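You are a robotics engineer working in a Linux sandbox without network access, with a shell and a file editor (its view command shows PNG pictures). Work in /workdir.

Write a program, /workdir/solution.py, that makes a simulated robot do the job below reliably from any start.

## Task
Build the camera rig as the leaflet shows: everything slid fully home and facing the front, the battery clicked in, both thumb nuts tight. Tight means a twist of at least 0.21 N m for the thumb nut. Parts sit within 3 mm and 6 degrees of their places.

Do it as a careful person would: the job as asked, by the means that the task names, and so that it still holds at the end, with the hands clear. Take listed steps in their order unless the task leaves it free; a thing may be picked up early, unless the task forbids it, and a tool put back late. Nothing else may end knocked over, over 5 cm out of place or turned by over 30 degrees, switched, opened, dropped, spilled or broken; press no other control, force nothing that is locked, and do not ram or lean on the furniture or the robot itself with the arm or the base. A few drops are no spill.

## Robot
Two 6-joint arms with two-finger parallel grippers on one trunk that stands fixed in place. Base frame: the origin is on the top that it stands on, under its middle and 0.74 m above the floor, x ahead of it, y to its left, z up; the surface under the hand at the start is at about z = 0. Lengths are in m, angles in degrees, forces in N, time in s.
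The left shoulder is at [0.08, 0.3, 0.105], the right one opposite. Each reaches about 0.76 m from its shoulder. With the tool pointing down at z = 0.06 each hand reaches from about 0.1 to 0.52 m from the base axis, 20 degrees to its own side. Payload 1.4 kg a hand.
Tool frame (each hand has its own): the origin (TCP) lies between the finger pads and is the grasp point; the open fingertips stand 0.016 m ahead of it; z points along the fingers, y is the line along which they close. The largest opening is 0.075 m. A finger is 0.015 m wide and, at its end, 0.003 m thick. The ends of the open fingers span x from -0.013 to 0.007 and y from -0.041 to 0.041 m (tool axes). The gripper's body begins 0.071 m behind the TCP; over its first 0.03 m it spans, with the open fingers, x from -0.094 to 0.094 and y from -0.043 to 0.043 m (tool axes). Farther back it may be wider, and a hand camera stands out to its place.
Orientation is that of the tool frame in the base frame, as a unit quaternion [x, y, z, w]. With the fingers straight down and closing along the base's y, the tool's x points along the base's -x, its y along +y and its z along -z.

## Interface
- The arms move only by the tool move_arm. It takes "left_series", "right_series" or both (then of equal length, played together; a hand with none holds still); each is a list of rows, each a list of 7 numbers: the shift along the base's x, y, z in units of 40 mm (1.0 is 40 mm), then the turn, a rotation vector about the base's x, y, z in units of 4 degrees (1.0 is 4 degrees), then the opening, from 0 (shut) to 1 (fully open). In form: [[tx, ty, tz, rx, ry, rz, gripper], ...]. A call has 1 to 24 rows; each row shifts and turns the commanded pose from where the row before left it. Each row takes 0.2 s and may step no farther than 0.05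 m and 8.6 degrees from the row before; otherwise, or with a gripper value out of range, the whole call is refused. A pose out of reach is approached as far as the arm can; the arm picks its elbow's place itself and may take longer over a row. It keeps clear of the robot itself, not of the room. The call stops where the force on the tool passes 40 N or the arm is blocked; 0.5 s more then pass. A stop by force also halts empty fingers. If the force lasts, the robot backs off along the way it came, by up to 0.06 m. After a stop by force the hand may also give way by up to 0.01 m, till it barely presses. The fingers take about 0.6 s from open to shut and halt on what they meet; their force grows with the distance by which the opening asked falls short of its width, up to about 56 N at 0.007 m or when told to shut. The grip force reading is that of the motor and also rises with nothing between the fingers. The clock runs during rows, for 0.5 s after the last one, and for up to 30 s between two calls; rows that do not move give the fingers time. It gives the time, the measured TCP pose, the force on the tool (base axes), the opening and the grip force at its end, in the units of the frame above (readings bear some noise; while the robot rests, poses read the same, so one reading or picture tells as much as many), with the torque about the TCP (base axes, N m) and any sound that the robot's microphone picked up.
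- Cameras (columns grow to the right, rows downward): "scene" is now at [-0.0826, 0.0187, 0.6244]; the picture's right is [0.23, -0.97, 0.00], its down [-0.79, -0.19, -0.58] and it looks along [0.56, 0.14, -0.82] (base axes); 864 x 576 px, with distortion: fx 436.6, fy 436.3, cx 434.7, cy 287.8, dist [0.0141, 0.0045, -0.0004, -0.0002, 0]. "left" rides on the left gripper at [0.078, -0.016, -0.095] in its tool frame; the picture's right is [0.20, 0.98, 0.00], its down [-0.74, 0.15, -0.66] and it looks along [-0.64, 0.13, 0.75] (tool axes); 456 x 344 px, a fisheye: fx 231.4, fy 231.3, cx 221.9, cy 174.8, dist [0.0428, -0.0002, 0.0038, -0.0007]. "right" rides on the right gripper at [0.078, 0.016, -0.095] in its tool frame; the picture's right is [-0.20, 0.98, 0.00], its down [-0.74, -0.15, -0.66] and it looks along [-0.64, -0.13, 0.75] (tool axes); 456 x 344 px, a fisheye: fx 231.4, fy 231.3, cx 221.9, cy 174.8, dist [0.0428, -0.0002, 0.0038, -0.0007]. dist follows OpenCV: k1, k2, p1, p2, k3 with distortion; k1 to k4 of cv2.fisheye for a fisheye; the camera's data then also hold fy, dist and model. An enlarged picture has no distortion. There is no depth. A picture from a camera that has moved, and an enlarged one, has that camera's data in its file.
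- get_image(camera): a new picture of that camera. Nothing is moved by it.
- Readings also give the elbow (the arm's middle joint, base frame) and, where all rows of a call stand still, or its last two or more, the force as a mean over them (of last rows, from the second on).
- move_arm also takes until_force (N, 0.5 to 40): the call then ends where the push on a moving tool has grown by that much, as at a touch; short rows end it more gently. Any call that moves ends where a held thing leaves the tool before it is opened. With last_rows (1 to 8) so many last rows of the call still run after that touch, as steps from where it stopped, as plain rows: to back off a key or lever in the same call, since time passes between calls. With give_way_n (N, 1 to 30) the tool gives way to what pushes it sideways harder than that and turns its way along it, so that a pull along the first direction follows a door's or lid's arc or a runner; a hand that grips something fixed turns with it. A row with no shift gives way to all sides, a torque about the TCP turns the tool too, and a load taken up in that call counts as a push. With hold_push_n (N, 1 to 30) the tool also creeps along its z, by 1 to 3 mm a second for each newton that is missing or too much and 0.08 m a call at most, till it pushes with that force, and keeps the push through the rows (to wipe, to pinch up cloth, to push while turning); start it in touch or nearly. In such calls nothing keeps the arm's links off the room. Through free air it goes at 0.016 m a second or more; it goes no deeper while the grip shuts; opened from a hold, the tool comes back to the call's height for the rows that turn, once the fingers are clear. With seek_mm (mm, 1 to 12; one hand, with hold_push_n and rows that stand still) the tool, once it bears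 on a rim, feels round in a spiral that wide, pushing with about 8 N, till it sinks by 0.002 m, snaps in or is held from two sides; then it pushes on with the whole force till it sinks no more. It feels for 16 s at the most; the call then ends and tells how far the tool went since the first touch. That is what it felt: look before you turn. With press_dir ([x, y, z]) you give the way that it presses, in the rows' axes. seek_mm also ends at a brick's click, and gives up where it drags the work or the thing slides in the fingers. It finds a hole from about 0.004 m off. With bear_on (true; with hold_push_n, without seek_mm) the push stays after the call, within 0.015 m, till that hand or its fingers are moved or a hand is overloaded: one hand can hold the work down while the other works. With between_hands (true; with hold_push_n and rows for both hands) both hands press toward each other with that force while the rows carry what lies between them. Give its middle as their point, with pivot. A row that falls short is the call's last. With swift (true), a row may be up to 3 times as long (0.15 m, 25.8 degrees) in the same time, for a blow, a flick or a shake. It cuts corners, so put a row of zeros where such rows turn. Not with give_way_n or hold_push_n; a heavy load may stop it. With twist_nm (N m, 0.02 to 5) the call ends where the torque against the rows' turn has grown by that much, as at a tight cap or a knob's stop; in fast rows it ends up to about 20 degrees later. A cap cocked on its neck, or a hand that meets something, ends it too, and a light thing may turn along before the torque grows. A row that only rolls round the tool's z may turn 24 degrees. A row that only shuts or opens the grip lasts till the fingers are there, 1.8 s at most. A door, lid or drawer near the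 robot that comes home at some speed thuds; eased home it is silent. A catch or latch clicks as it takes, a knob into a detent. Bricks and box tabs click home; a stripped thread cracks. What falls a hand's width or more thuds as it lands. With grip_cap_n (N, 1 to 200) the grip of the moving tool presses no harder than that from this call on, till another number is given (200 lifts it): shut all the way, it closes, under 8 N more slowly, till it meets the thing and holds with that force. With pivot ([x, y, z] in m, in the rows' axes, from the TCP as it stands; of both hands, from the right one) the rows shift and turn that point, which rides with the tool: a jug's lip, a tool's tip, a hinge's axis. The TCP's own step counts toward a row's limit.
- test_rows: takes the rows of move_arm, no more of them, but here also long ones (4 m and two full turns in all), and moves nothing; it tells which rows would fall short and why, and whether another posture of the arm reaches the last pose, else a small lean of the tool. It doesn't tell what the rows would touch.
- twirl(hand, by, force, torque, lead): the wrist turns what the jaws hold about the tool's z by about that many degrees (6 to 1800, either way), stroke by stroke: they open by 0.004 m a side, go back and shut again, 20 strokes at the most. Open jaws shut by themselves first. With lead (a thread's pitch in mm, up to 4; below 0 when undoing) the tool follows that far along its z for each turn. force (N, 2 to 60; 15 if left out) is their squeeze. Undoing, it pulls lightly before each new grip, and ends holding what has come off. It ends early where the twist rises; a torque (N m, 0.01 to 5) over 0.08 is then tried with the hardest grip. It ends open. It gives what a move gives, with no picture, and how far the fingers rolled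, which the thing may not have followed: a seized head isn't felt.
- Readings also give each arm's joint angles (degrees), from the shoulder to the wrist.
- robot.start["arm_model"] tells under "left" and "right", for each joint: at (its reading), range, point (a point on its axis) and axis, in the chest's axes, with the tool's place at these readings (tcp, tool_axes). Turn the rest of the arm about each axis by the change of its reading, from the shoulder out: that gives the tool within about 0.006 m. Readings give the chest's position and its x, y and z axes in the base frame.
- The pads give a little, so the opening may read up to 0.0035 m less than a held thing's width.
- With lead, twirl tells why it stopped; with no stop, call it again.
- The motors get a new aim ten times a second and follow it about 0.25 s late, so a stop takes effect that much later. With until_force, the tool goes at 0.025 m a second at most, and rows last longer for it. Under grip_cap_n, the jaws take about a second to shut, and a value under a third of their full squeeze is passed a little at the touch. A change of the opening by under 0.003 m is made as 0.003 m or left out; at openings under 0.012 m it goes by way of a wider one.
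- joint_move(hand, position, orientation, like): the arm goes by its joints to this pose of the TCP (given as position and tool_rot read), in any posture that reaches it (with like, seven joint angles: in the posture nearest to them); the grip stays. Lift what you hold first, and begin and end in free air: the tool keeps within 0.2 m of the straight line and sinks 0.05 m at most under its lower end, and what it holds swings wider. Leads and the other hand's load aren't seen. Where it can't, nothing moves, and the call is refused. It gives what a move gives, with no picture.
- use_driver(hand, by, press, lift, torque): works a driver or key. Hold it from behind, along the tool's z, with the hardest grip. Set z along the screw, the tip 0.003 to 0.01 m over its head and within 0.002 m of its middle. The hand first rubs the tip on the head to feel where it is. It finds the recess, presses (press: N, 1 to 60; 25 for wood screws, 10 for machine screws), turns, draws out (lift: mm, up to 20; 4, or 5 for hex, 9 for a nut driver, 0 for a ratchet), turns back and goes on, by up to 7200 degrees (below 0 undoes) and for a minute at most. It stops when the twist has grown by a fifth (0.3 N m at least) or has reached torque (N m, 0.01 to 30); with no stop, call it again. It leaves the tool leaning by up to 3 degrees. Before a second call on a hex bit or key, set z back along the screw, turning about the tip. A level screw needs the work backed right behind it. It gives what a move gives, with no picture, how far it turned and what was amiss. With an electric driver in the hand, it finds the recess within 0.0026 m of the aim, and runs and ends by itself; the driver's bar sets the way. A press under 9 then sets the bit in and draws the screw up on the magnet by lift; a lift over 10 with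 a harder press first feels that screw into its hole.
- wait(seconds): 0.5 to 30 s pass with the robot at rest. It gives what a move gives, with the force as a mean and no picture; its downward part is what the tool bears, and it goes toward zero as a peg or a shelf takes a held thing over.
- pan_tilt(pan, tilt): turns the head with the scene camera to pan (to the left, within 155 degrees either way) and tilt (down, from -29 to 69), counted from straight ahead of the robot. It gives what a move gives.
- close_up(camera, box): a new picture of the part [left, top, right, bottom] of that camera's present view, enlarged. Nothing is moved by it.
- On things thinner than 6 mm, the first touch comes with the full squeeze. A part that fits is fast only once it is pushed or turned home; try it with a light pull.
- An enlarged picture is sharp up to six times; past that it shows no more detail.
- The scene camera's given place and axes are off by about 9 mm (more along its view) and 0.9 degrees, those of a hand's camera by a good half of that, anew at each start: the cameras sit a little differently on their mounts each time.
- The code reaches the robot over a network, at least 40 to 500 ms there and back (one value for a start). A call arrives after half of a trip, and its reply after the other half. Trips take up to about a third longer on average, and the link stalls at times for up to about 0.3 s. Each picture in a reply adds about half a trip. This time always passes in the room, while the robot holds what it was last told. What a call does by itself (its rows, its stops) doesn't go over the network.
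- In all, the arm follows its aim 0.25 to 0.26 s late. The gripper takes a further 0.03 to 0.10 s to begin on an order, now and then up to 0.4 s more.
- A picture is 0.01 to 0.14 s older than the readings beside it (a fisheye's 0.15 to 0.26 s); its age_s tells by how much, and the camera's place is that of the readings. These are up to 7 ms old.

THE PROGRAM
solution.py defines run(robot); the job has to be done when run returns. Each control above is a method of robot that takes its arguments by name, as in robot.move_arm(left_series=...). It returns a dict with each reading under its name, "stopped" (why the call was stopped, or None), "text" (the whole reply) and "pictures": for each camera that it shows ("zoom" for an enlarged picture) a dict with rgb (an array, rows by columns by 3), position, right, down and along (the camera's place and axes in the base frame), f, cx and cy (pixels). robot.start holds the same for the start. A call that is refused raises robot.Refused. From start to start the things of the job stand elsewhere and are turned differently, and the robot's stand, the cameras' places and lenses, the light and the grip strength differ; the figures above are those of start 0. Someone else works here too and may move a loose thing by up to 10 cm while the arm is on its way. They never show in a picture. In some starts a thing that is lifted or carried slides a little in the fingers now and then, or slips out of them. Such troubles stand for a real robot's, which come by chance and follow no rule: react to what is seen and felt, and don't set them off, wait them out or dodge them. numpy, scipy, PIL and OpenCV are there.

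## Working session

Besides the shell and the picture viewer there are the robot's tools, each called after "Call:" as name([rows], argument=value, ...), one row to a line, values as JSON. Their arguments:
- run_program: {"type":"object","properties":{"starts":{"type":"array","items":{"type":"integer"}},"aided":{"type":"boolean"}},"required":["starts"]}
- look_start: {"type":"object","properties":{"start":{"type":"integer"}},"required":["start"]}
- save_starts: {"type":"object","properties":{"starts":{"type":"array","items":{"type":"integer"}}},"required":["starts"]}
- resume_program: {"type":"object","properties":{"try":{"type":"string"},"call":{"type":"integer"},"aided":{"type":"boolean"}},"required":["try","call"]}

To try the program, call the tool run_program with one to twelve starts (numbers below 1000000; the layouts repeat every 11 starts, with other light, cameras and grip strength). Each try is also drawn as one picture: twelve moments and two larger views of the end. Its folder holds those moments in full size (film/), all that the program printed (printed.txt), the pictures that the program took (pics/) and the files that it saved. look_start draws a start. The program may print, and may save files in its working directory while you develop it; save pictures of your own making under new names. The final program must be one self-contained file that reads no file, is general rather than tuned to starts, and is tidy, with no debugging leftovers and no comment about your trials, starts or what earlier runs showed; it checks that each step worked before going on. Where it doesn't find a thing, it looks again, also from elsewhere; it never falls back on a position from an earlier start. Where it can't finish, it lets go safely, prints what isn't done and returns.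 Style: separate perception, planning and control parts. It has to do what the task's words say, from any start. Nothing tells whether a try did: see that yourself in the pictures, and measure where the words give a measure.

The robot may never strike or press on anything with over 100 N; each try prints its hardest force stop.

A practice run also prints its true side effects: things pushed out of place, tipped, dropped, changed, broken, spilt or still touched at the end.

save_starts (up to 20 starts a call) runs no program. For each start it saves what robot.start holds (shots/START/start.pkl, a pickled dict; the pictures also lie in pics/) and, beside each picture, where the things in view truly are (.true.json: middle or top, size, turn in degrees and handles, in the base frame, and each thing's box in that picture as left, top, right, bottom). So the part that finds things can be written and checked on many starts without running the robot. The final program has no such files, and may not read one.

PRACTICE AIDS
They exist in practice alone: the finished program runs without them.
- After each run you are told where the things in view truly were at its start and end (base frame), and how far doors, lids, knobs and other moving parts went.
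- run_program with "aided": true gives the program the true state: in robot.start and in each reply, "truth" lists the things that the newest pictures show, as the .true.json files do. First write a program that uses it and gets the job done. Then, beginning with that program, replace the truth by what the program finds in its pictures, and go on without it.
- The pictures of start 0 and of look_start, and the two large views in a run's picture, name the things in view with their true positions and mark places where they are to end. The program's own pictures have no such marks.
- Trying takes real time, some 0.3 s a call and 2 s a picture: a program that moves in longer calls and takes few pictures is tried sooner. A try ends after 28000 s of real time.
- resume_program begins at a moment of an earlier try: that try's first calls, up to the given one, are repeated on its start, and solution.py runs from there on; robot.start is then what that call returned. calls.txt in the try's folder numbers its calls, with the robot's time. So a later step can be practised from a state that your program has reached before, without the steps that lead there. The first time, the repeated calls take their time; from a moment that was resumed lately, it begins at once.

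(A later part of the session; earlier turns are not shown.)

```bash
cd /workdir && sed -n 1,360p src/j_skills.py
```

```text
# =====================================================================================
# Control: taking, passing and putting down
# =====================================================================================

class Handler:
    """Takes things, passes them from hand to hand and puts them down."""

    cradle_depth = 1.9 * MM

    def __init__(self, world, drivers, scout):
        self.world, self.drivers, self.scout = world, drivers, scout

    def opening_for(self, body, hold):
        """The widest useful opening that the things round a grasp allow."""
        world, arm = self.world, hold.arm
        q = arm.posture_for(body.pose() @ hold.tool())[0][None]
        openings = [min(hold.grasp.width() + room * MM, WIDEST) for room in (24, 18, 12)]
        gaps = [Space(arm, world.obstacles(arm, [body]), world.wall, opening).clearance(q, 6 * MM)[0] for opening in openings]
        return next(opening for opening, gap in zip(openings, gaps) if gap > gaps[-1] - MM)

    def reach(self, body, hold, opening, tolerance=1.5 * MM):
        """Brings the open fingers round a thing, steering by the hand's camera."""
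        arm, driver = hold.arm, self.drivers[hold.arm]

        def aim(back):
            return body.pose() @ hold.tool() @ shift(z=-back)

        def miss():
            return pose_gap(arm.tool.pose(), aim(0))[0]

        driver.opening = opening
        driver.travel(driver.first_free([aim(back) for back in (0.05, 0.04, 0.03)]))
        for back in (0.02, 0.0):
            body.loosen(spread_of([0.5, 0.5, 0.1], [0.1, 0.1, 0.5]), body.level_axes())
            if not self.world.look_at(arm.camera, body).good:
                self.world.lose(body)
                raise Trouble(f"the {body.kind} is not where it was")
            driver.glide(aim(back), 6 * MM)
        for _ in range(2):
            if miss() > tolerance:
                driver.glide(aim(0))
        if tolerance + MM < miss() < 0.012:
            driver.home_in(*driver.posture(np.array([aim(0), aim(-MM)])), miss, tolerance, 4)
        if miss() > (3 if hold.grasp.pinch.weak else 7) * MM:
            raise Trouble(f"the fingers do not get to the {body.kind}")

    def seize(self, body, hold, gently=False):
        """Shuts the fingers on a thing, or just so far that they cradle it."""
        if gently:
            self.drivers[hold.arm].close_to(hold.grasp.width() - self.cradle_depth)
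        else:
            self.drivers[hold.arm].shut(HANDLINGS[body.kind].squeeze)
        if not hold.grasp.fills(hold.arm.width):
            raise Trouble(f"the fingers have missed the {body.kind}")

    def change_cradle(self, deeper):
        self.cradle_depth = float(np.clip(self.cradle_depth + deeper, 1.3 * MM, 2.6 * MM))

    def is_held(self, arm):
        """Whether the load is still in the fingers; those that only cradle it are shut to feel that."""
        if self.drivers[arm].opening > 0:
            with contextlib.suppress(Trouble):
                self.drivers[arm].shut(HANDLINGS[arm.load.kind].squeeze)
        return arm.load.grasp.fills(arm.width)

    def take(self, body, hold):
        """The thing now rides in the fingers, which have centred it."""
        arm, grasp = hold.arm, hold.grasp
        body.relabel(hold.symmetry)
        body.attach(arm.tool)
        arm.load, body.grasp, body.pressed_to = body, grasp, arm.width
        body.loosen(spread_of([0.7, 3, 0.7], np.array([3, 2, 3]) * (1 + 3 * grasp.skewed)), grasp.pads())
        body.expect(arm.tool, inv(grasp.tool), spread_of([50, 0.3, 50], np.array([1, 50, 1]) * (1 + 20 * grasp.skewed)), grasp.pads())

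    def check_load(self, arm):
        if not self.world.look_at_load(arm):
            raise Trouble(f"the {arm.load.kind} is not to be seen in the fingers")

    def has_room(self, arm, poses):
        """Whether a hand can bring its load to some poses, as that lies in the fingers now."""
        q, room = arm.posture_for(arm.tool_for(np.array(poses)))
        space = Space(arm, self.world.obstacles(arm), self.world.wall, arm.width)
        return room.min() > -DEG and space.clearance(q).min() > -4 * MM

    def check_room(self, arm, poses):
        if not self.has_room(arm, poses):
            raise Trouble(f"the {arm.load.kind} has moved too far in the fingers")

    def pick(self, body, hold, gently):
        """Lifts a thing off the table, and tells whether it has come along; a cradle that was too loose is tightened."""
        arm, driver = hold.arm, self.drivers.use(hold.arm)
        self.reach(body, hold, self.opening_for(body, hold))
        lying, level, lift = body.pose(), body.centre()[2], lift_of(arm, body.kind, body.pose())
        if hold.grasp.pinch.down is not None:
            driver.glide(shift(z=-2 * MM) @ arm.tool.pose(), MM, free=False)
            driver.press([arm.q], -1.0 * Z, FINGERTIP)
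        self.seize(body, hold, gently)
        self.take(body, hold)
        driver.withdraw(lift)
        if gently and not (self.world.look_at(arm.camera, body).good and body.centre()[2] > level + lift[2] / 2):
            self.change_cradle(0.3 * MM)
            driver.withdraw(-0.7 * lift)
            self.open_hand(arm, None, 0.02)
            body.place(None, lying, spread_of(2, 2))
            self.back_off(arm)
            return False
        self.check_load(arm)
        return True

    def open_hand(self, arm, parent, room=12 * MM):
        """Opens the fingers; the load stays on a parent from now on."""
        body, opening = arm.load, arm.load.grasp.width() + room
        body.attach(parent)
        arm.load = body.grasp = None
        self.drivers[arm].open(opening)

    def back_off(self, arm):
        self.drivers[arm].withdraw(-0.035 * arm.tool.pose()[:3, 2])

    def put(self, arm, goal, height=0.0):
        """Stands the load on the table, or lets it go so high above that."""
        driver, body = self.drivers[arm], arm.load
        low = shift(z=height) @ goal
        above = pose(lift_of(arm, body.kind, low)) @ low
        self.check_room(arm, [above, low])
        driver.travel(driver.posture(arm.tool_for(above)))
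        if not height:
            self.check_load(arm)
            self.world.look_at(self.world.scene, body)
            self.check_room(arm, [above, low])
        if pose_gap(body.pose(), above)[1] > 10 * DEG:
            driver.travel(driver.posture(arm.tool_for(above)))
        driver.glide(arm.tool_for(shift(z=5 * MM) @ low))
        driver.glide(arm.tool_for(shift(z=-2 * MM) @ low), 2.5 * MM, free=False)
        driver.press([arm.q], -1.5 * Z, apply(body.local, body.model.centre))
        driver.relax()
        self.open_hand(arm, None)
        body.loosen(spread_of([2, 2, 2 + height / MM], 3), body.level_axes())
        body.expect(None, goal, spread_of([50, 50, 0.2], [0.2, 0.2, 50]), body.level_axes())
        self.back_off(arm)
        if not self.world.look_at(arm.camera, body).good:
            body.astray = body.tumbled = True
            raise Trouble(f"the {body.kind} does not stand as it was put down")

    def set_down(self, arm):
        """Puts the load on a free spot, or the filter back in its holder; what cannot be stood up is laid down."""
        self.drivers.use(arm)
        heights = (0.0, 6 * MM, 15 * MM) if self.world.look_at_load(arm) else (15 * MM,)
        for height, any_way in itertools.product(heights, (False, True)):
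            goal = plan_set_down(self.world, arm, any_way, height)
            if goal is not None:
                return self.put(arm, goal, height)
        raise Trouble(f"there is no place to put the {arm.load.kind} down")

    def give_up_lost(self, arm):
        """Opens fingers that have lost their load, which may lie in any way below them."""
        body = arm.load
        self.open_hand(arm, None)
        body.local = shift(z=-apply(body.pose(), body.model.corners)[:, 2].min()) @ body.local
        body.astray, body.tumbled, body.joint = True, True, None

    def get_clear(self, arm):
        """Opens an empty hand and draws it back from whatever it is close to."""
        driver = self.drivers[arm]
        if driver.opening == 0:
            driver.relax()
            driver.open(arm.width + 0.016)
        if driver.space().clearance(arm.q[None])[0] < 0.015:
            self.back_off(arm)

    def hand_over(self, giver, goal, taker):
        body, driver = giver.load, self.drivers[giver]
        driver.travel(driver.posture(giver.tool_for(goal)))
        self.check_load(giver)
        self.world.look_at(self.world.scene, body)
        if pose_gap(inv(body.local), body.grasp.tool)[1] > 12 * DEG:
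            raise Trouble(f"the {body.kind} has moved too far in the fingers")
        self.reach(body, taker, min(taker.grasp.width() + PASSING_ROOM, WIDEST), MM)
        self.seize(body, taker, taker.grasp.pinch.soft)
        self.open_hand(giver, None, PASSING_ROOM)
        self.take(body, taker)
        self.back_off(giver)
        self.drivers.use(taker.arm)
        self.check_load(taker.arm)

    def begin(self, leg):
        """Tells whether the thing of a leg has been picked up. A grasp that fails is remembered."""
        tool = leg.body.pose() @ leg.pick.tool()
        try:
            if self.scout.overlook(leg.body, leg.pick):
                return self.pick(leg.body, leg.pick, leg.pick.grasp.pinch.soft and leg.seat_symmetry is not None)
        except Trouble:
            self.world.failed_grasps.append((leg.pick.arm, tool))
            raise
        self.scout.find_missing(4)
        return False

    def fetch(self, body, joint, host):
        """Gets a thing into a hand that can fit it; its axes are then those that it will have in its seat."""
        for _ in range(10):
            if body.astray:
                raise Trouble(f"the {body.kind} is not where it was")
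            leg = plan_leg(self.world, body, joint, host)
            if leg is None:
                body.found_from = self.world.scene.pose()[:3, 3]
                if body.setbacks % 3 == 1:
                    self.world.lose(body)
                raise Trouble(f"no grasp takes the {body.kind} to its seat")
            if not self.begin(leg):
                continue
            if leg.taker is not None:
                self.hand_over(leg.pick.arm, leg.goal, leg.taker)
            elif leg.goal is not None:
                self.put(leg.pick.arm, leg.goal)
            if leg.seat_symmetry is not None:
                body.relabel(inv(leg.seat_symmetry))
                return (leg.taker or leg.pick).arm
        raise Trouble(f"the {body.kind} does not come into a fitting grasp")


# =====================================================================================
# Control: fitting a thing to its host
# =====================================================================================

class Fitting:
    """One step of the leaflet: a thing is brought to its host and slid straight home."""

    DITHERS = [(0, 0), (0, 0), *[(radius * math.cos(2.4 * i), radius * math.sin(2.4 * i))
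                                 for i, radius in enumerate(np.linspace(0.7, 2.0, 12) * MM)]]
    HOVER, AIM, TOUCH, DRAG = 2.5 * MM, 0.45 * MM, 6 * MM, 0.5

    def __init__(self, handler, joint, body, host):
        self.handler, self.world, self.joint, self.body, self.host = handler, handler.world, joint, body, host
        self.tips, self.travel, self.stop = np.array(joint.tips) * MM, joint.travel * MM, joint.last_stretch * MM
        self.onward = -Z if joint.shoe else joint.way
        self.arm, self.driver, self.hover = None, None, self.HOVER

    def misfit(self):
        """How far the thing is short of its seat, how far beside its way, and by how much it is turned."""
        handling, centre, T = HANDLINGS[self.body.kind], self.body.model.centre, self.body.pose_in(self.host)
        error = inv(self.joint.at(0)) @ T @ self.joint.symmetry_toward(T)
        offset, turned = apply(error, centre) - centre, rotvec(error[:3, :3])
        return (-offset @ self.joint.way, np.linalg.norm(np.cross(offset, self.joint.way)),
                np.linalg.norm(turned - handling.round * (turned @ handling.round)))

    def short(self):
        return self.misfit()[0]

    def engaged(self):
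        short, beside, turned = self.misfit()
        return -8 * MM < short < self.travel - 3 * MM and beside < (4.5 if self.joint.shoe else 7) * MM and turned < 12 * DEG

    def seated(self, tolerance):
        short, beside, turned = self.misfit()
        return -4 * MM < short < tolerance and beside < 3 * MM and turned < 6 * DEG

    def expect_seat(self, shift_mm, turn_deg):
        """Takes in that the thing lies in its seat, as nearly as given."""
        body = self.body
        seat = self.joint.at(0) @ inv(self.joint.symmetry_toward(body.pose_in(self.host)))
        body.expect(self.host, seat, spread_of(shift_mm, turn_deg + 90 * np.abs(HANDLINGS[body.kind].round)), pose(body.model.centre))

    def aim(self, T):
        """The tool's pose that gives the thing a pose on its host."""
        return self.arm.tool_for(self.host.pose() @ T)

    def work_with(self, arm):
        self.arm, self.driver = arm, self.handler.drivers.use(arm)

    def study(self, radius):
        """Looks at the thing's tips and its host from the hand and the head, and at all of it if it seems to have swung."""
        bodies, local = self.world.family(self.host) + [self.body], self.body.local
        for tip in self.tips if np.ptp(self.tips) > 0.1 else [self.tips.mean(0)]:
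            for camera in (self.arm.camera, self.world.scene):
                self.world.look(camera, bodies, apply(self.body.pose(), tip), radius)
        if pose_gap(local, self.body.local)[1] > 5 * DEG:
            self.world.look_at(self.arm.camera, self.body)

    def sight(self, cameras):
        """Looks how the thing sits on its host, and tells whether it has been seen there."""
        body = self.body
        body.loosen(spread_of(0.8 + 1.5 * np.abs(self.joint.way), 1.5), pose(body.model.centre))
        return any([self.world.look(camera, self.world.family(body), body.centre(), body.model.radius + 0.03)[body].good
                    for camera in cameras])

    def inspect(self, arm):
        if not self.sight([arm.camera, self.world.scene]):
            self.body.astray = self.body.tumbled = True
            raise Trouble(f"the {self.joint.name} is not to be seen in its place")

    def has_shifted(self):
        """Whether a thing that had been fitted has left its seat; in doubt, a hand takes a closer look."""
        if not (self.sight([self.world.scene]) and self.seated(2 * MM)):
            self.look_closer()
        return not self.seated(2 * MM)

    def look_closer(self):
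        arm = self.handler.scout.look_at(self.body, self.world.arms, 0.25, 0.04, [self.world.scene.pose()[:3, 3]])
        if arm is not None:
            self.inspect(arm)

    def way_in(self):
        return self.host.pose() @ np.array([self.joint.entry(6 * MM), self.joint.at(self.stop)])

    def approach(self):
        """Brings the thing before its host; anew if it has swung round in the fingers on the way."""
        for _ in range(2):
            local = self.body.local
            self.handler.check_room(self.arm, self.way_in())
            self.driver.travel(self.driver.first_free([self.aim(self.joint.entry(gap)) for gap in (0.022, 0.016, 0.01)]))
            self.handler.check_load(self.arm)
            if pose_gap(local, self.body.local)[1] < 8 * DEG:
                break
        self.world.look(self.arm.camera, self.world.family(self.host) + [self.body])
        self.study(0.06)
        self.handler.check_room(self.arm, self.way_in())
        self.driver.glide(self.aim(self.joint.entry(self.HOVER + 3.5 * MM)), 5 * MM)
        self.study(0.04)

    def push(self, postures, force, down=1.0):
        """Moves on while pushing along the way; a foot is held down in its shoe, and a host is held home in its own."""
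        effort = force * self.joint.way - self.joint.shoe * down * Z
        if self.joint.way[2] and self.host.joint is not None and self.host.joint.shoe:
            effort = effort + (0.4 + 0.2 * force) * Y
        self.driver.press(postures, self.host.pose()[:3, :3] @ effort, apply(self.body.local, self.tips.mean(0)))

    def slide_to(self, short, down=1.0):
        self.push(self.driver.line(self.aim(self.joint.at(short)), 3.5 * MM), self.DRAG + 0.4 * down * self.joint.shoe, down)

    def wiggle(self, force, down=1.0):
        middle = pose(apply(self.body.local, self.tips.mean(0)))
        angle = min(2 * DEG, 1.5 * MM / (np.ptp(self.tips[:, 0]) / 2 + MM))
        tools = [self.arm.tool.pose() @ middle @ turn(axis, side * angle) @ inv(middle)
                 for axis in self.body.local[:3, :3].T for side in (1, 1, -1, -1, 0)]
        self.push(self.driver.postures_near(tools), force, down)

    def hover_for(self, dither):
        return pose(dither[0] * X + dither[1] * np.cross(self.onward, X) * (not self.joint.shoe)) @ self.joint.entry(self.hover)

    def misses(self, hover):
        return apply(self.body.pose_in(self.host), self.tips) - apply(hover, self.tips)

    def off_line(self, hover):
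        return np.linalg.norm(np.cross(self.misses(hover), self.onward), axis=1).max()

    def line_up(self, hover):
        """Brings the tips just before the host, and tells how the posture changes with each metre onward."""
        goal, inside = self.driver.posture(np.array([self.aim(hover), self.aim(pose(8 * MM * self.onward) @ hover)]))
        self.driver.home_in(goal, inside, lambda: self.off_line(hover), self.AIM)
        return (inside - goal) / (8 * MM)

    def move_in(self, hover, rate):
        """Moves the tips on into the host, or down before a shoe."""
        depth = self.hover + self.TOUCH - self.misses(hover).mean(0) @ self.onward
        self.driver.carry_on(np.outer(np.linspace(0, depth, max(6, int(depth / (1.7 * MM))))[1:], rate))

    def touch_mouth(self, dither):
        hover = self.hover_for(dither)
```

```bash
cd /workdir && sed -n 360,700p src/j_skills.py
```

```text
        hover = self.hover_for(dither)
        self.move_in(hover, self.line_up(hover))

    def is_in(self, depth, look):
        """Whether the thing has gone in so far; a look may show that it is in farther than reckoned."""
        if self.short() > self.travel - depth and look:
            self.study(0.04)
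            depth += MM
        short, beside, _ = self.misfit()
        return short < self.travel - depth and beside < 9 * MM

    def goes_in(self, attempt):
        return self.is_in(3 * MM, attempt % 3 == 0)

    def enter(self):
        """Feels for the mouth; where its rim is met sooner than reckoned, the next try starts that much farther off."""
        for attempt, dither in enumerate(self.DITHERS):
            self.touch_mouth(dither)
            if self.goes_in(attempt):
                return
            self.hover = self.HOVER + np.clip(self.short() - self.travel, 0, 4 * MM) * (not self.joint.shoe)
            self.draw_out(self.hover + 2.5 * MM)
            if attempt % 3 == 1:
                self.handler.check_load(self.arm)
                self.study(0.04)
        raise Trouble(f"the {self.joint.name} does not go in")

    def draw_out(self, gap):
        """Takes the thing back the way that it came."""
        for T in [self.joint.at(self.travel)] * self.joint.shoe + [self.joint.entry(gap)]:
            self.driver.glide(self.aim(T), 4 * MM, free=False)

    def advance(self):
        """Slides the thing on till it is home or leaves its way; where it sticks, it is rocked and pushed harder."""
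        forces = list(self.joint.forces)
        while forces and self.short() > self.stop + MM:
            before = self.short()
            step = min(before - self.stop + 2 * MM, 0.025 if self.joint.way[2] else 0.012)
            self.slide_to(before - step)
            if self.misfit()[1] > 7 * MM:
                break
            if before - self.short() < 0.35 * step and self.short() > self.stop + MM:
                self.wiggle(forces.pop(0))
        self.push([self.arm.q] * 2, self.joint.forces[0])
        self.driver.relax()

    def drive_home(self):
        body = self.body
        for _ in range(3):
            self.advance()
            body.loosen(0.2 * np.sqrt(np.diag(body.play())))
            self.expect_seat(200, 2.5)
            for camera in (self.arm.camera, self.world.scene):
                self.world.look(camera, self.world.family(self.host) + [body], body.centre(), body.model.radius + 0.02)
                if self.engaged() and self.short() < self.stop + 2 * MM:
                    return self.release()
            if not self.engaged():
                break
        if not self.engaged() or self.short() > self.stop + 5 * MM:
            raise Trouble(f"the {self.joint.name} sticks on its way")
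        self.release()

    def release(self):
        self.handler.open_hand(self.arm, self.host)
        self.body.joint = self.joint
        self.expect_seat(200, 2.5)
        self.handler.back_off(self.arm)
        self.inspect(self.arm)

    def choose_hold(self):
        """A hold on the thing where it sits, with the arm that is to work."""
        hold = plan_regrasp(self.world, self.body, self.joint, self.host)
        if hold is None:
            raise Trouble(f"no grasp reaches the {self.joint.name} where it sits")
        self.body.relabel(self.joint.symmetry_toward(self.body.pose_in(self.host)))
        self.work_with(hold.arm)
        return hold

    def regrasp(self):
        hold = self.choose_hold()
        self.handler.reach(self.body, hold, self.handler.opening_for(self.body, hold))
        self.handler.seize(self.body, hold)
        self.handler.take(self.body, hold)
        self.body.relabel(inv(hold.symmetry))

    def mend(self):
        """Takes hold of a thing that is on its host, and drives it home."""
        self.regrasp()
        self.drive_home()

    def finish(self, tolerance):
        """Does what is to do once the thing has been slid on, and tells within what it should then be of its seat."""
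        if self.seated(tolerance):
            return tolerance
        self.mend()
        return 3 * MM

    def break_off(self):
        """Leaves the thing on its host if it is well in, or else takes it back out."""
        short, beside, _ = self.misfit()
        held = self.handler.is_held(self.arm)
        if held:
            self.driver.relax()
        if self.engaged() and (short < 0.6 * self.travel or not held):
            self.release()
        elif short < self.travel + 0.01 and beside < 0.015 and held:
            self.draw_out(0.015)

    def may_keep_hold(self):
        """Whether the next attempt goes on with the same grasp. The filter would not stand if it were put down."""
        patience = 4 if self.body.kind == "filter" else 2
        return self.body.setbacks % patience > 0 and self.handler.has_room(self.arm, self.way_in())

    def run(self, tolerance):
        """Does what is still to do of the step."""
        holder = next((arm for arm in self.world.arms if arm.load is self.body), None)
        if holder is not None or not self.engaged():
            self.work_with(holder or self.handler.fetch(self.body, self.joint, self.host))
            self.approach()
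            self.enter()
            self.drive_home()
        if not (self.engaged() and self.seated(self.finish(tolerance))):
            self.look_closer()
            raise Trouble(f"the {self.joint.name} does not sit as it should")
        self.expect_seat(0.7, 1.5)


class Shoeing(Fitting):
    """A foot is set down before its shoe and slid in."""

    DITHERS, AIM, TOUCH = Fitting.DITHERS[:7], MM, 2 * MM

    def goes_in(self, attempt):
        down = min(1.5 + attempt, 6)
        self.slide_to(self.travel - 0.011, down)
        if self.short() > self.travel - 7 * MM:
            self.wiggle(self.joint.forces[0], down)
        return self.is_in(6 * MM, attempt % 3 == 0)

    def mend(self):
        """No grasp reaches a thing that wears the foam; it is pushed home through that."""
        foam = self.world.the("windshield")
        if foam.parent is self.body:
            Sleeving(self.handler, foam.joint, foam, self.body).mend()
        else:
            super().mend()


class Latching(Fitting):
    """The thing slides in as far as its latch and is then pressed home."""

    FORCES = (32, 38, 44, 52)

    def click(self):
        """Presses the thing into its latch with the shut fingers."""
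        def top():
            return apply(self.body.pose(), self.body.model.high * Z)

        def aim(height):
            return pose(top() + height * Z, rotation) @ pose(-FINGERTIP)

        plan = plan_press(self.world, self.body, top(), self.host.pose()[:3, :3] @ Y)
        if plan is None:
            raise Trouble(f"no finger reaches the {self.joint.name}")
        arm, rotation, way = plan
        self.work_with(arm)
        driver = self.driver
        driver.travel(driver.first_free([aim(0.02), aim(0.012)]))
        self.world.look(arm.camera, self.world.family(self.body), self.body.centre(), 0.05)
        if self.short() < 1.5 * MM:
            return
        driver.shut(20)
        driver.heard = ""
        for force in self.FORCES:
            driver.glide(aim(4 * MM), 5 * MM, force == self.FORCES[0])
            driver.glide(aim(-MM), 2 * MM, free=False)
            driver.bear_down(force * way, FINGERTIP)
            if "snap" in driver.heard or "click" in driver.heard:
                break
        driver.withdraw(0.03 * Z)
        driver.open(WIDEST)
        self.body.nudge(np.concatenate([-self.short() * Z / 2, np.zeros(3)]))
        self.body.loosen(spread_of([0, 0, 5], 0))
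        self.inspect(arm)

    def finish(self, tolerance):
        if self.short() > self.stop + 4 * MM:
            self.mend()
        if self.short() > tolerance:
            self.click()
        return tolerance


class Screwing(Fitting):
    """A nut is set on its rod and turned down."""

    PITCH, TIGHT = 1.25 * MM, 0.25

    def twist(self, axis):
        """The torque about an upright axis that the tool reads."""
        return (self.driver.moment + np.cross(self.arm.tool.pose()[:3, 3] - axis[:3, 3], self.driver.force))[2]

    def tighten(self):
        """Turns the nut down stroke by stroke, till two strokes running meet the torque."""
        def axis():
            return self.host.pose() @ self.joint.at(max(0.0, self.short()))

        def arc():
            return self.driver.posture(np.array([axis() @ turn(Z, angle) @ grasp.tool for angle in angles]))

        def stroke(down):
            postures = arc()
            self.driver.press([*postures[1:], postures[-1]], -down * Z, grasp.pinch.contact())
            return self.twist(axis())

        body, plan = self.body, plan_stroke(self.world, self.body, axis())
        if plan is None:
            raise Trouble(f"no hand can turn the {self.joint.name}")
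        arm, grasp, angles = plan
        self.work_with(arm)
        middle = len(angles) // 2
        hold = Hold(arm, grasp, inv(body.pose()) @ axis() @ turn(Z, angles[middle]))
        self.handler.reach(body, hold, STROKE_OPENING)
        self.driver.follow(arc()[middle::-1])
        idle, sinking, met = stroke(0.0), self.PITCH * np.ptp(angles) / (2 * math.pi), 0
        for count in range(int(2 * self.stop / sinking) + 4):
            self.driver.follow(arc()[-2::-1])
            if count % 3 == 0:
                body.loosen(spread_of([0.2, 0.2, 0.6], 0.3))
                self.world.look(arm.camera, [self.host, self.world.the("bar"), body], body.centre(), 0.04)
            self.handler.seize(body, hold)
            met = met + 1 if stroke(1.0) - idle > self.TIGHT else 0
            self.driver.relax()
            self.driver.open(STROKE_OPENING)
            body.nudge(np.concatenate([-np.clip(self.short(), 0, sinking) * Z, np.zeros(3)]))
            if met == 2:
                break
        self.driver.follow(arc()[:middle - 1:-1], free=False)
        self.handler.back_off(arm)
        self.inspect(arm)
        if met < 2:
            raise Trouble(f"the {self.joint.name} does not get tight")

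    def finish(self, tolerance):
        if self.short() > self.stop + 4 * MM:
            self.mend()
        self.tighten()
        return 3 * MM


class Sleeving(Fitting):
    """Foam is slipped over its host. A firm grip flattens its mouth, so it is only cradled till the host is inside."""

    HOVER, TOUCH, DRAG = 3.5 * MM, 12 * MM, 2.0

    def may_keep_hold(self):
        return False

    def enter(self):
        hover = self.hover_for(self.DITHERS[self.body.setbacks % 7])
        for _ in range(4):
            rate = self.line_up(hover)
            self.study(0.04)
            if self.off_line(hover) < 0.7 * MM:
                break
        try:
            self.move_in(hover, rate)
        except Trouble:
            if self.short() > self.travel + 2 * MM:
                raise
            self.push(self.driver.line(self.aim(self.joint.at(self.travel - self.TOUCH)), 2 * MM), 0.5)
        self.driver.shut(HANDLINGS[self.body.kind].squeeze)
        self.driver.relax()
        stays_round = self.arm.width > self.body.grasp.width() - 3.5 * MM
        if not (stays_round and self.sight([self.arm.camera, self.world.scene]) and self.short() < self.travel - 3 * MM):
            self.draw_out(0.015)
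            self.handler.change_cradle(-0.2 * MM)
            raise Trouble(f"the {self.joint.name} does not go on")

    def sight(self, cameras):
        """Tries the foam at places all along its host, since its outline tells little of how far on it is."""
        def put(short):
            body.place(self.host, self.joint.at(short), spread_of(0.8 + 2.2 * np.abs(self.joint.way), 2))

        def evidence(short):
            put(short)
            return sum(Sighting(world, view, camera, body, body.pieces()).evidence for camera, view in views)

        world, body, parent, local = self.world, self.body, self.body.parent, self.body.local
        middle = apply(self.host.pose() @ self.joint.at(self.travel / 3), body.model.centre)
        views = [(camera, world.picture(camera, middle, body.model.radius + 0.035)) for camera in cameras]
        for (camera, view), host in itertools.product(views, world.family(self.host)):
            world.observe(view, camera, host)
        put(max(np.arange(0, self.travel, 6 * MM), key=evidence))
        if not any([world.observe(view, camera, body).good for camera, view in views]):
            body.place(parent, local, spread_of(3, 3))
            return False
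        body.attach(parent)
        return True

    def advance(self):
        """Slides the foam on till the hand is at its place or is held up."""
        for _ in range(6):
            before = self.short()
            self.slide_to(max(before - 7 * MM, -MM))
            if self.short() < 0 or before - self.short() < 2 * MM:
                break
        self.driver.relax()

    def drive_home(self):
        self.world.look(self.arm.camera, self.world.family(self.host), self.host.centre(), 0.06)
        for _ in range(2):
            self.advance()
            if self.sight([self.arm.camera, self.world.scene]) and self.short() < 0.6 * self.travel:
                return self.release()
            self.wiggle(self.joint.forces[0])
        raise Trouble(f"the {self.joint.name} sticks on its way")

    def mend(self):
        """Pushes the foam home by its end, and its host with it. A grip would drag both back as it is let go."""
        def aim(short):
            return self.host.pose() @ self.joint.at(short + lead) @ pose(end, rotation) @ pose(-FINGERTIP)

        model, way, rotation = self.body.model, self.joint.way, self.choose_hold().tool()[:3, :3]
        end, lead = model.centre + (model.low - model.centre) * way, 4 * MM * np.linalg.norm(np.cross(rotation[:, 2], way))
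        driver, onward = self.driver, self.host.pose()[:3, :3] @ way
        driver.shut(20)
        driver.travel(driver.first_free([aim(self.short() + gap) for gap in (0.02, 0.014, 0.008)]))
        self.inspect(self.arm)
        slack = max(0.0, Fitting(self.handler, self.host.joint, self.host, self.host.parent).short())
        driver.glide(aim(self.short() + 4 * MM), 4 * MM)
        driver.press(driver.line(aim(-slack - MM), 2.5 * MM), self.joint.forces[1] * onward, FINGERTIP)
        driver.withdraw(-0.02 * onward)
        self.host.nudge(np.concatenate([0.7 * slack * way, np.zeros(3)]))
        self.host.loosen(spread_of(0.5 * slack / MM * way, 0))
        self.inspect(self.arm)


FITTINGS = dict(camera=Shoeing, light=Shoeing, microphone=Shoeing, battery=Latching, nut=Screwing, windshield=Sleeving)
```

```bash
cd /workdir && cat dev/hooks.py dev/m10.py dev/build.py
```

```text
# ---- development hooks ----
import pickle, io, os, sys, time, json
np.set_printoptions(precision=2, suppress=True, linewidth=200)
class Counted:
    def __init__(s, robot, n=0): s.r = robot; s.n = n; s.start = robot.start; s.Refused = robot.Refused; s.truth = {}; s.last = None
    def __getattr__(s, name):
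        f = getattr(s.r, name)
        def g(**k):
            r = f(**k); s.n += 1; s.last = r
            if r.get('truth'): s.truth = r['truth']
            if name != 'close_up' and name != 'get_image':
                t = r.get('text', '')
                extra = [l for l in t.split('\n') if any(w in l.lower() for w in ('sound', 'heard', 'click', 'thud', 'slip', 'short'))]
                if extra: say('   text:', ' | '.join(extra)[:300])
            return r
        return g
ROBOT = None
LOG = open('log.txt', 'w')
def fmt(a):
    if isinstance(a, np.ndarray) and a.shape == (6,): return '[' + ' '.join(f'{v:.1f}' for v in a / spread_of(1, 1)) + ']'
    if isinstance(a, (float, np.floating)): return f'{a:.4g}'
    return str(a)
def say(*a): LOG.write(f'{ROBOT.n if ROBOT else 0} ' + ' '.join(map(fmt, a)) + '\n'); LOG.flush()
def spy(cls, name, after):
    f = getattr(cls, name) if isinstance(cls, type) else globals()[name]
    def g(*a, **k):
        r = f(*a, **k); t = after(r, *a, **k)
        if t is not None: say(f'  {name}', *t)
        return r
    if isinstance(cls, type): setattr(cls, name, g)
    else: globals()[name] = g
def mis(s):
    a, b, c = s.misfit(); return f'short {a/MM:.1f} beside {b/MM:.1f} turn {c/DEG:.1f}'
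def frc(s): return np.round(s.host.pose()[:3, :3].T @ s.driver.force, 0)
def tiperr(s): return np.round((apply(s.body.pose_in(s.host), s.tips) - apply(s.joint.at(0), s.tips)) / MM, 1).tolist()
for _c in (Fitting, Shoeing): spy(_c, 'goes_in', lambda r, s, a: (a, r, tiperr(s), frc(s), f'w {s.arm.width/MM:.1f}'))
spy(Fitting, 'approach', lambda r, s: (tiperr(s), 'doubt', np.sqrt(np.diag(s.body.doubt(s.host)))))
spy(Fitting, 'wiggle', lambda r, s, *a: (float(a[0]), mis(s), frc(s), f'w {s.arm.width/MM:.1f}'))
spy(Fitting, 'slide_to', lambda r, s, *a: ('   ', mis(s), frc(s)))
spy(Fitting, 'advance', lambda r, s: (mis(s),))
spy(Sleeving, 'sight', lambda r, s, c: (s.joint.name, r, mis(s), 'host', mis(Fitting(s.handler, s.host.joint, s.host, s.host.parent))))
spy(Fitting, 'sight', lambda r, s, c: (s.joint.name, r, mis(s)))
spy(Sleeving, 'mend', lambda r, s: (mis(s), s.arm.hand, np.round(s.host.pose()[:3, :3].T @ s.arm.tool.pose()[:3, 1:3], 2).T.tolist()))
spy(Fitting, 'has_shifted', lambda r, s: (r,) if r else None)
spy(Fitting, 'regrasp', lambda r, s, *a: (mis(s), f'w {s.arm.width/MM:.1f}'))
spy(Screwing, 'twist', lambda r, s, a: (f'{r:.2f} h {s.short()/MM:.1f} w {s.arm.width/MM:.1f}',))
spy(Driver, 'home_in', lambda r, s, g, o, m, *t: (f'{m()/MM:.2f}',))
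spy(Handler, 'reach', lambda r, s, b, h, *a: (pose_twist(inv(b.pose() @ h.tool()) @ h.arm.tool.pose()),))
spy(Handler, 'seize', lambda r, s, b, h, *a: None if b.joint else (f'{h.arm.width/MM:.1f}/{h.grasp.pinch.width}', ROBOT.last[h.arm.hand + '_grasp_force']))
spy(Handler, 'check_load', lambda r, s, a: (pose_twist(inv(a.load.grasp.pads()) @ inv(a.load.local) @ pose(a.load.grasp.pinch.contact())),))
def describe(leg):
    if leg is None: return 'NONE'
    T = leg.body.pose() @ leg.pick.tool()
    return f"{leg.body.kind} {leg.pick.arm.hand[0]}{leg.pick.grasp.pinch.centre}{'S'*leg.pick.grasp.skewed}{np.arccos(-T[2,2])/DEG:.0f}deg cost {leg.cost:.1f} " + ('PASS' if leg.taker else 'seat' if leg.goal is None else f'put {leg.goal[:2,3].round(2)}')
spy(None, 'plan_leg', lambda r, *a: (describe(r),))
spy(None, 'plan_stroke', lambda r, *a: (r and (r[0].hand, round(np.arccos(-r[1].tool[2, 2]) / DEG), 6 * len(r[2]) - 6),))
_learn = Driver.learn
def _l(s, start):
    with open('follow.pkl', 'ab') as f: pickle.dump(dict(hand=s.arm.hand, start=start, q=s.arm.q, miss=s.command - s.lean * s.friction - s.bearing(s.arm.q) - s.arm.q, lean=s.lean.copy(), friction=s.friction.copy(), load=s.arm.load and s.arm.load.kind), f)
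    _learn(s, start)
Driver.learn = _l
spy(Driver, 'has_lost_load', lambda r, s, look: ('ALARM', r, f'w {s.arm.width/MM:.1f}') if look else None)
spy(World, 'look_at_load', lambda r, s, a: None if r else ('NOT SEEN',))
_send = Driver.send
def _sd(s, commands, **o):
    c0 = s.command
    try: _send(s, commands, **o)
    except Trouble as t:
        if 'stopped' in str(t): say('   SEND from', np.round(c0 / DEG).tolist(), 'to', np.round(commands[-1] / DEG).tolist(), len(commands), 'at', np.round(s.arm.q / DEG).tolist(), s.force)
        raise
Driver.send = _sd
_tr = Trouble.__init__
def _t(s, *a): _tr(s, *a); say('TROUBLE', *a)
Trouble.__init__ = _t
SHARED = {**{'M' + k: v for k, v in MODELS.items()}, **{'H' + k: v for k, v in HANDLINGS.items()}}
class P(pickle.Pickler):
    def persistent_id(s, o):
        if isinstance(o, Counted): return 'robot'
        if isinstance(o, type) and globals().get(o.__name__) is o and o.__module__ == World.__module__: return 'C' + o.__name__
        if isinstance(o, (Model, Handling)): return next(k for k, v in SHARED.items() if v is o)
class U(pickle.Unpickler):
    def persistent_load(s, k): return ROBOT if k == 'robot' else globals()[k[1:]] if k[0] == 'C' else SHARED[k]
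Scout.__getstate__ = lambda s: {k: v for k, v in s.__dict__.items() if k != 'start'}
Finder.__getstate__ = lambda s: {**s.__dict__, 'patterns': {}}
def _gs(s): return {**s.__dict__, 'rgb': None, 'ov': None, '_levels': []}
View.__getstate__ = _gs
def save(state, tag):
    with open(f'state_{tag.replace(" ", "_")}.pkl', 'wb') as f: pickle.dump(ROBOT.n, f); P(f).dump(state)
    say('SAVED', tag)
def load(path):
    with open(path, 'rb') as f: ROBOT.n = pickle.load(f); return U(f).load()
_init = Sighting.__init__
SHOTS = [0]
def _sight(s, world, view, camera, frame, pieces, leeway=0.0, carrier=None):
    _init(s, world, view, camera, frame, pieces, leeway, carrier)
    s.view, s.name = view, getattr(frame, 'kind', 'tool')
    if s.length > 0 and CFG.get('draw', 1):
        cams, poses = s.fit.place(s.fit.x); s.px = Edges(view, cams[0], s.fit.models, poses, s.fit.wanted, 3, 1500).pixels
Sighting.__init__ = _sight
def _seen(s, w, view, camera, body, tell=True):
    if s.length > 0 and CFG.get('draw', 1):
        if not hasattr(view, 'ov'): view.ov = (255 * (view.rgb[:, :, ::-1] / 255.) ** .6).astype('u1').copy(); view.n = ROBOT.n
        for x, y in np.rint(s.px).astype(int):
            if 0 <= y < view.ov.shape[0] and 0 <= x < view.ov.shape[1]: view.ov[y, x] = (255, 0, 255) if s.good else (0, 255, 255)
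        cv2.imwrite(f'ov{view.n:04d}.jpg', view.ov, [1, 88])
    if s.length > 0 and tell: say('     see', camera.name[0], s.name, f'{s.score:.2f} {s.length*1e3:.0f}mm', s.fit.x, 'WIDE' * (np.ndim(s.leeway) > 0) + ('' if s.good else ' BAD' if s.shown else ' few'))
spy(World, 'best_sighting', _seen)
def _dump(s, w, view, camera, body):
    if body.kind == CFG.get('dump') and s.shown:
        with open(f'dump{ROBOT.n:04d}.pkl', 'wb') as f: pickle.dump(ROBOT.n, f); P(f).dump((w, view, camera, body, cv2.imencode('.jpg', view.rgb, [1, 97])[1]))
spy(World, 'best_sighting', _dump)
spy(Finder, 'bear_out', lambda r, s, c, b: (b.kind, 'lost' if b.astray else 'ok' if b.found_from is None else 'open'))
def kind_of(n): return {'leaflet': 'easel'}.get(n.split()[-1], n.split()[-1])
def layout_of(robot):
    tr = robot.start['truth']; tr = tr['things'] if isinstance(tr, dict) else tr
    st = next(t for t in tr if 'stand' in t['name'])
    lay = min(LAYOUTS.values(), key=lambda l: np.linalg.norm(np.array(l[0]['centre']) - st['centre']))
    out = []
    for t in lay:
        n = kind_of(t['name']); T = flat_pose(*t['centre'][:2], t['yaw'] * DEG, .005 if n == 'filter' else 0)
        out.append((n, T @ rest(n, LYING) if t['tilt'] else T))
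    return out
def truth_world(robot, w=None):
    w = w or World(robot)
    for n, T in layout_of(robot):
        b = next(b for b in w.missing() if b.kind == n); suppose(b, b.model, None, T, 1.5, 1, True); b.astray = False; b.certainty = 99; w.on_table.append(T[:2, 3])
    return w
TRUE = []
def off(kind, T):
    if not TRUE: return ''
    k = kind.replace('filled_', ''); m = MODELS[k]
    U = min((U for n, U in TRUE if n == k), key=lambda U: np.linalg.norm(apply(U, m.centre) - apply(T, m.centre)))
    d = np.linalg.norm(apply(U, m.centre) - apply(T, m.centre)) / MM; a = min(pose_gap(T @ S, U)[1] for S in symmetries_of(k)) / DEG
    return f'{"T" if d < 20 and a < 12 else "R" if d < 20 else "F"}{d:.0f}/{a:.0f}'
def _trials(r, s, body, view, camera, centre):
    if CFG.get('draw', 1) and r:
        best = max(r, key=lambda t: t.evidence).sighting; best.name = body.kind; _seen(best, s.world, view, camera, body, False)
    return (camera.name[0], body.kind, ' '.join(f'[{off(body.kind, t.guess.pose)} g{t.guess.score:.2f} f{t.sighting.score:.2f} e{t.evidence:.0f}]' for t in r))
spy(Finder, 'trials', _trials)
spy(Finder, 'accept', lambda r, s, t, rv: (t.body.kind, off(t.body.kind, t.body.pose()), f'cert {t.body.certainty:.0f}', t.body.centre()))
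spy(Finder, 'recall', lambda r, s, c, b: (b.kind, not b.astray))
spy(Finder, 'search', lambda r, s, c, *a: (c.name, 'missing', [b.kind for b in s.world.missing()], f'cpu {time.process_time():.0f}'))
spy(World, 'lose', lambda r, s, b: (b.kind,))
spy(Scout, 'go_to_lookout', lambda r, s, l: (len(l), r and r.hand, r and r.tool.pose()[:3, 3]))
spy(Scout, 'overlook', lambda r, s, b, h: (r,))
spy(Scout, 'calibrate', lambda r, s, a: (a.hand, np.round(a.links.errors[:6] / DEG, 1).tolist()))
import traceback
_persist = Job.persist
def _p(s, action, attempts):
    def act():
        try: action()
        except Trouble: raise
        except Exception: say('CRASH', traceback.format_exc()); raise
    return _persist(s, act, attempts)
Job.persist = _p
def truth_of(body):
    tr = ROBOT.truth; tr = tr['things'] if isinstance(tr, dict) else tr
    c = [t for t in tr if kind_of(t['name']) == body.kind]
    return min(c, key=lambda t: np.linalg.norm(body.centre() - t['centre'])) if c else None
JOB = []
def presave(cls, name):
    f = getattr(cls, name)
    def g(s, *a):
        if JOB: save(JOB[0], f'{name}{ROBOT.n}')
        return f(s, *a)
    setattr(cls, name, g)
presave(Latching, 'click'); presave(Screwing, 'tighten')
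spy(Driver, 'bear_down', lambda r, s, f, p: (s.arm.hand, f, (s.arm.q / DEG).round().tolist(), s.heard))
def peek(s):
    if not CFG.get('peek'): return ''
    ROBOT.get_image(camera=s.arm.hand)
    out = []
    for b in (s.body, s.host):
        t = truth_of(b); out.append(None if t is None else (np.round(np.array(t['centre']) * 1e3, 1).tolist(), t.get('yaw')))
    return f'TRUE {out} belief {(s.body.centre() * 1e3).round(1)}'
spy(Fitting, 'push', lambda r, s, *a: (peek(s),) if CFG.get('peek') else None)
spy(Sleeving, 'move_in', lambda r, s, *a: (tiperr(s), frc(s), f'w {s.arm.width/MM:.1f}'))
spy(Sleeving, 'study', lambda r, s, *a: (tiperr(s), np.sqrt(np.diag(s.body.doubt(s.host)))[:3] ))
spy(Driver, 'close_to', lambda r, s, o: (f'{o/MM:.1f} -> {s.arm.width/MM:.1f}',))
class Stop(BaseException): pass
_fit = Job.fit
def _f(s, joint, tol):
    if s.fitting is None and (s.done or ['start'])[-1] not in s.__dict__.setdefault('saved', []):
        s.saved.append((s.done or ['start'])[-1]); save(s, s.saved[-1])
        if CFG.get('until') == s.saved[-1]: raise Stop
    say('=====', joint.name, f'cpu {time.process_time():.0f}', time.strftime('%H:%M:%S'))
    if s.world.setbacks > CFG.get('setbacks', 99): raise Stop
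    _fit(s, joint, tol)
    if joint.kind == 'windshield' and CFG.get('mend') and not s.__dict__.get('mended'):
        s.mended = True; say('FORCED MEND'); s.fitting = s.fitting_for(joint); f = s.fitting; f.regrasp(); f.driver.glide(f.aim(joint.at(7 * MM)), 3 * MM, free=False); f.release(); s.fitting = None
Job.fit = _f
def run(robot):
    global ROBOT
    ROBOT = Counted(robot)
    if 'state' in CFG: job = load('/workdir/runs/' + CFG['state'])
    else:
        if robot.start.get('truth'): TRUE.extend(layout_of(robot))
        job = Job(ROBOT)
    JOB.append(job)
    if 'depth' in CFG: job.handler.cradle_depth = CFG['depth'] * MM
    try:
        if 'state' in CFG: job.scout.start = lambda: None
        if CFG.get('until') == 'found':
            job.persist(job.scout.start, 1); job.persist(lambda: job.scout.find_missing(8), 1); say('END', [f'{b.kind[:4]} {off(b.kind, b.pose())} c{b.certainty:.0f}' for b in job.world.known()], 'MISSING', [b.kind for b in job.world.missing()])
        else: job.run()
    except Stop: pass
    say('FINISHED', job.done, f'cpu {time.process_time():.0f}', time.strftime('%H:%M:%S'))
import sys,glob,json
main=sys.argv[1]; cfg=dict(a.split('=',1) for a in sys.argv[2:])
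for k,v in cfg.items():
    try: cfg[k]=eval(v)
    except Exception: pass
s=''.join(open(f).read() for f in sorted(glob.glob('src/*.py')))
s+='\nCFG = '+repr(cfg)+'\nLAYOUTS = '+repr(json.load(open('dev/layouts.json')))+'\n'+open('dev/hooks.py').read()+open(main).read()
compile(s,'solution.py','exec'); open('solution.py','w').write(s)
```

```bash
cd /workdir && python3 dev/build.py dev/m10.py mend=1
```

```text
(no output)
```

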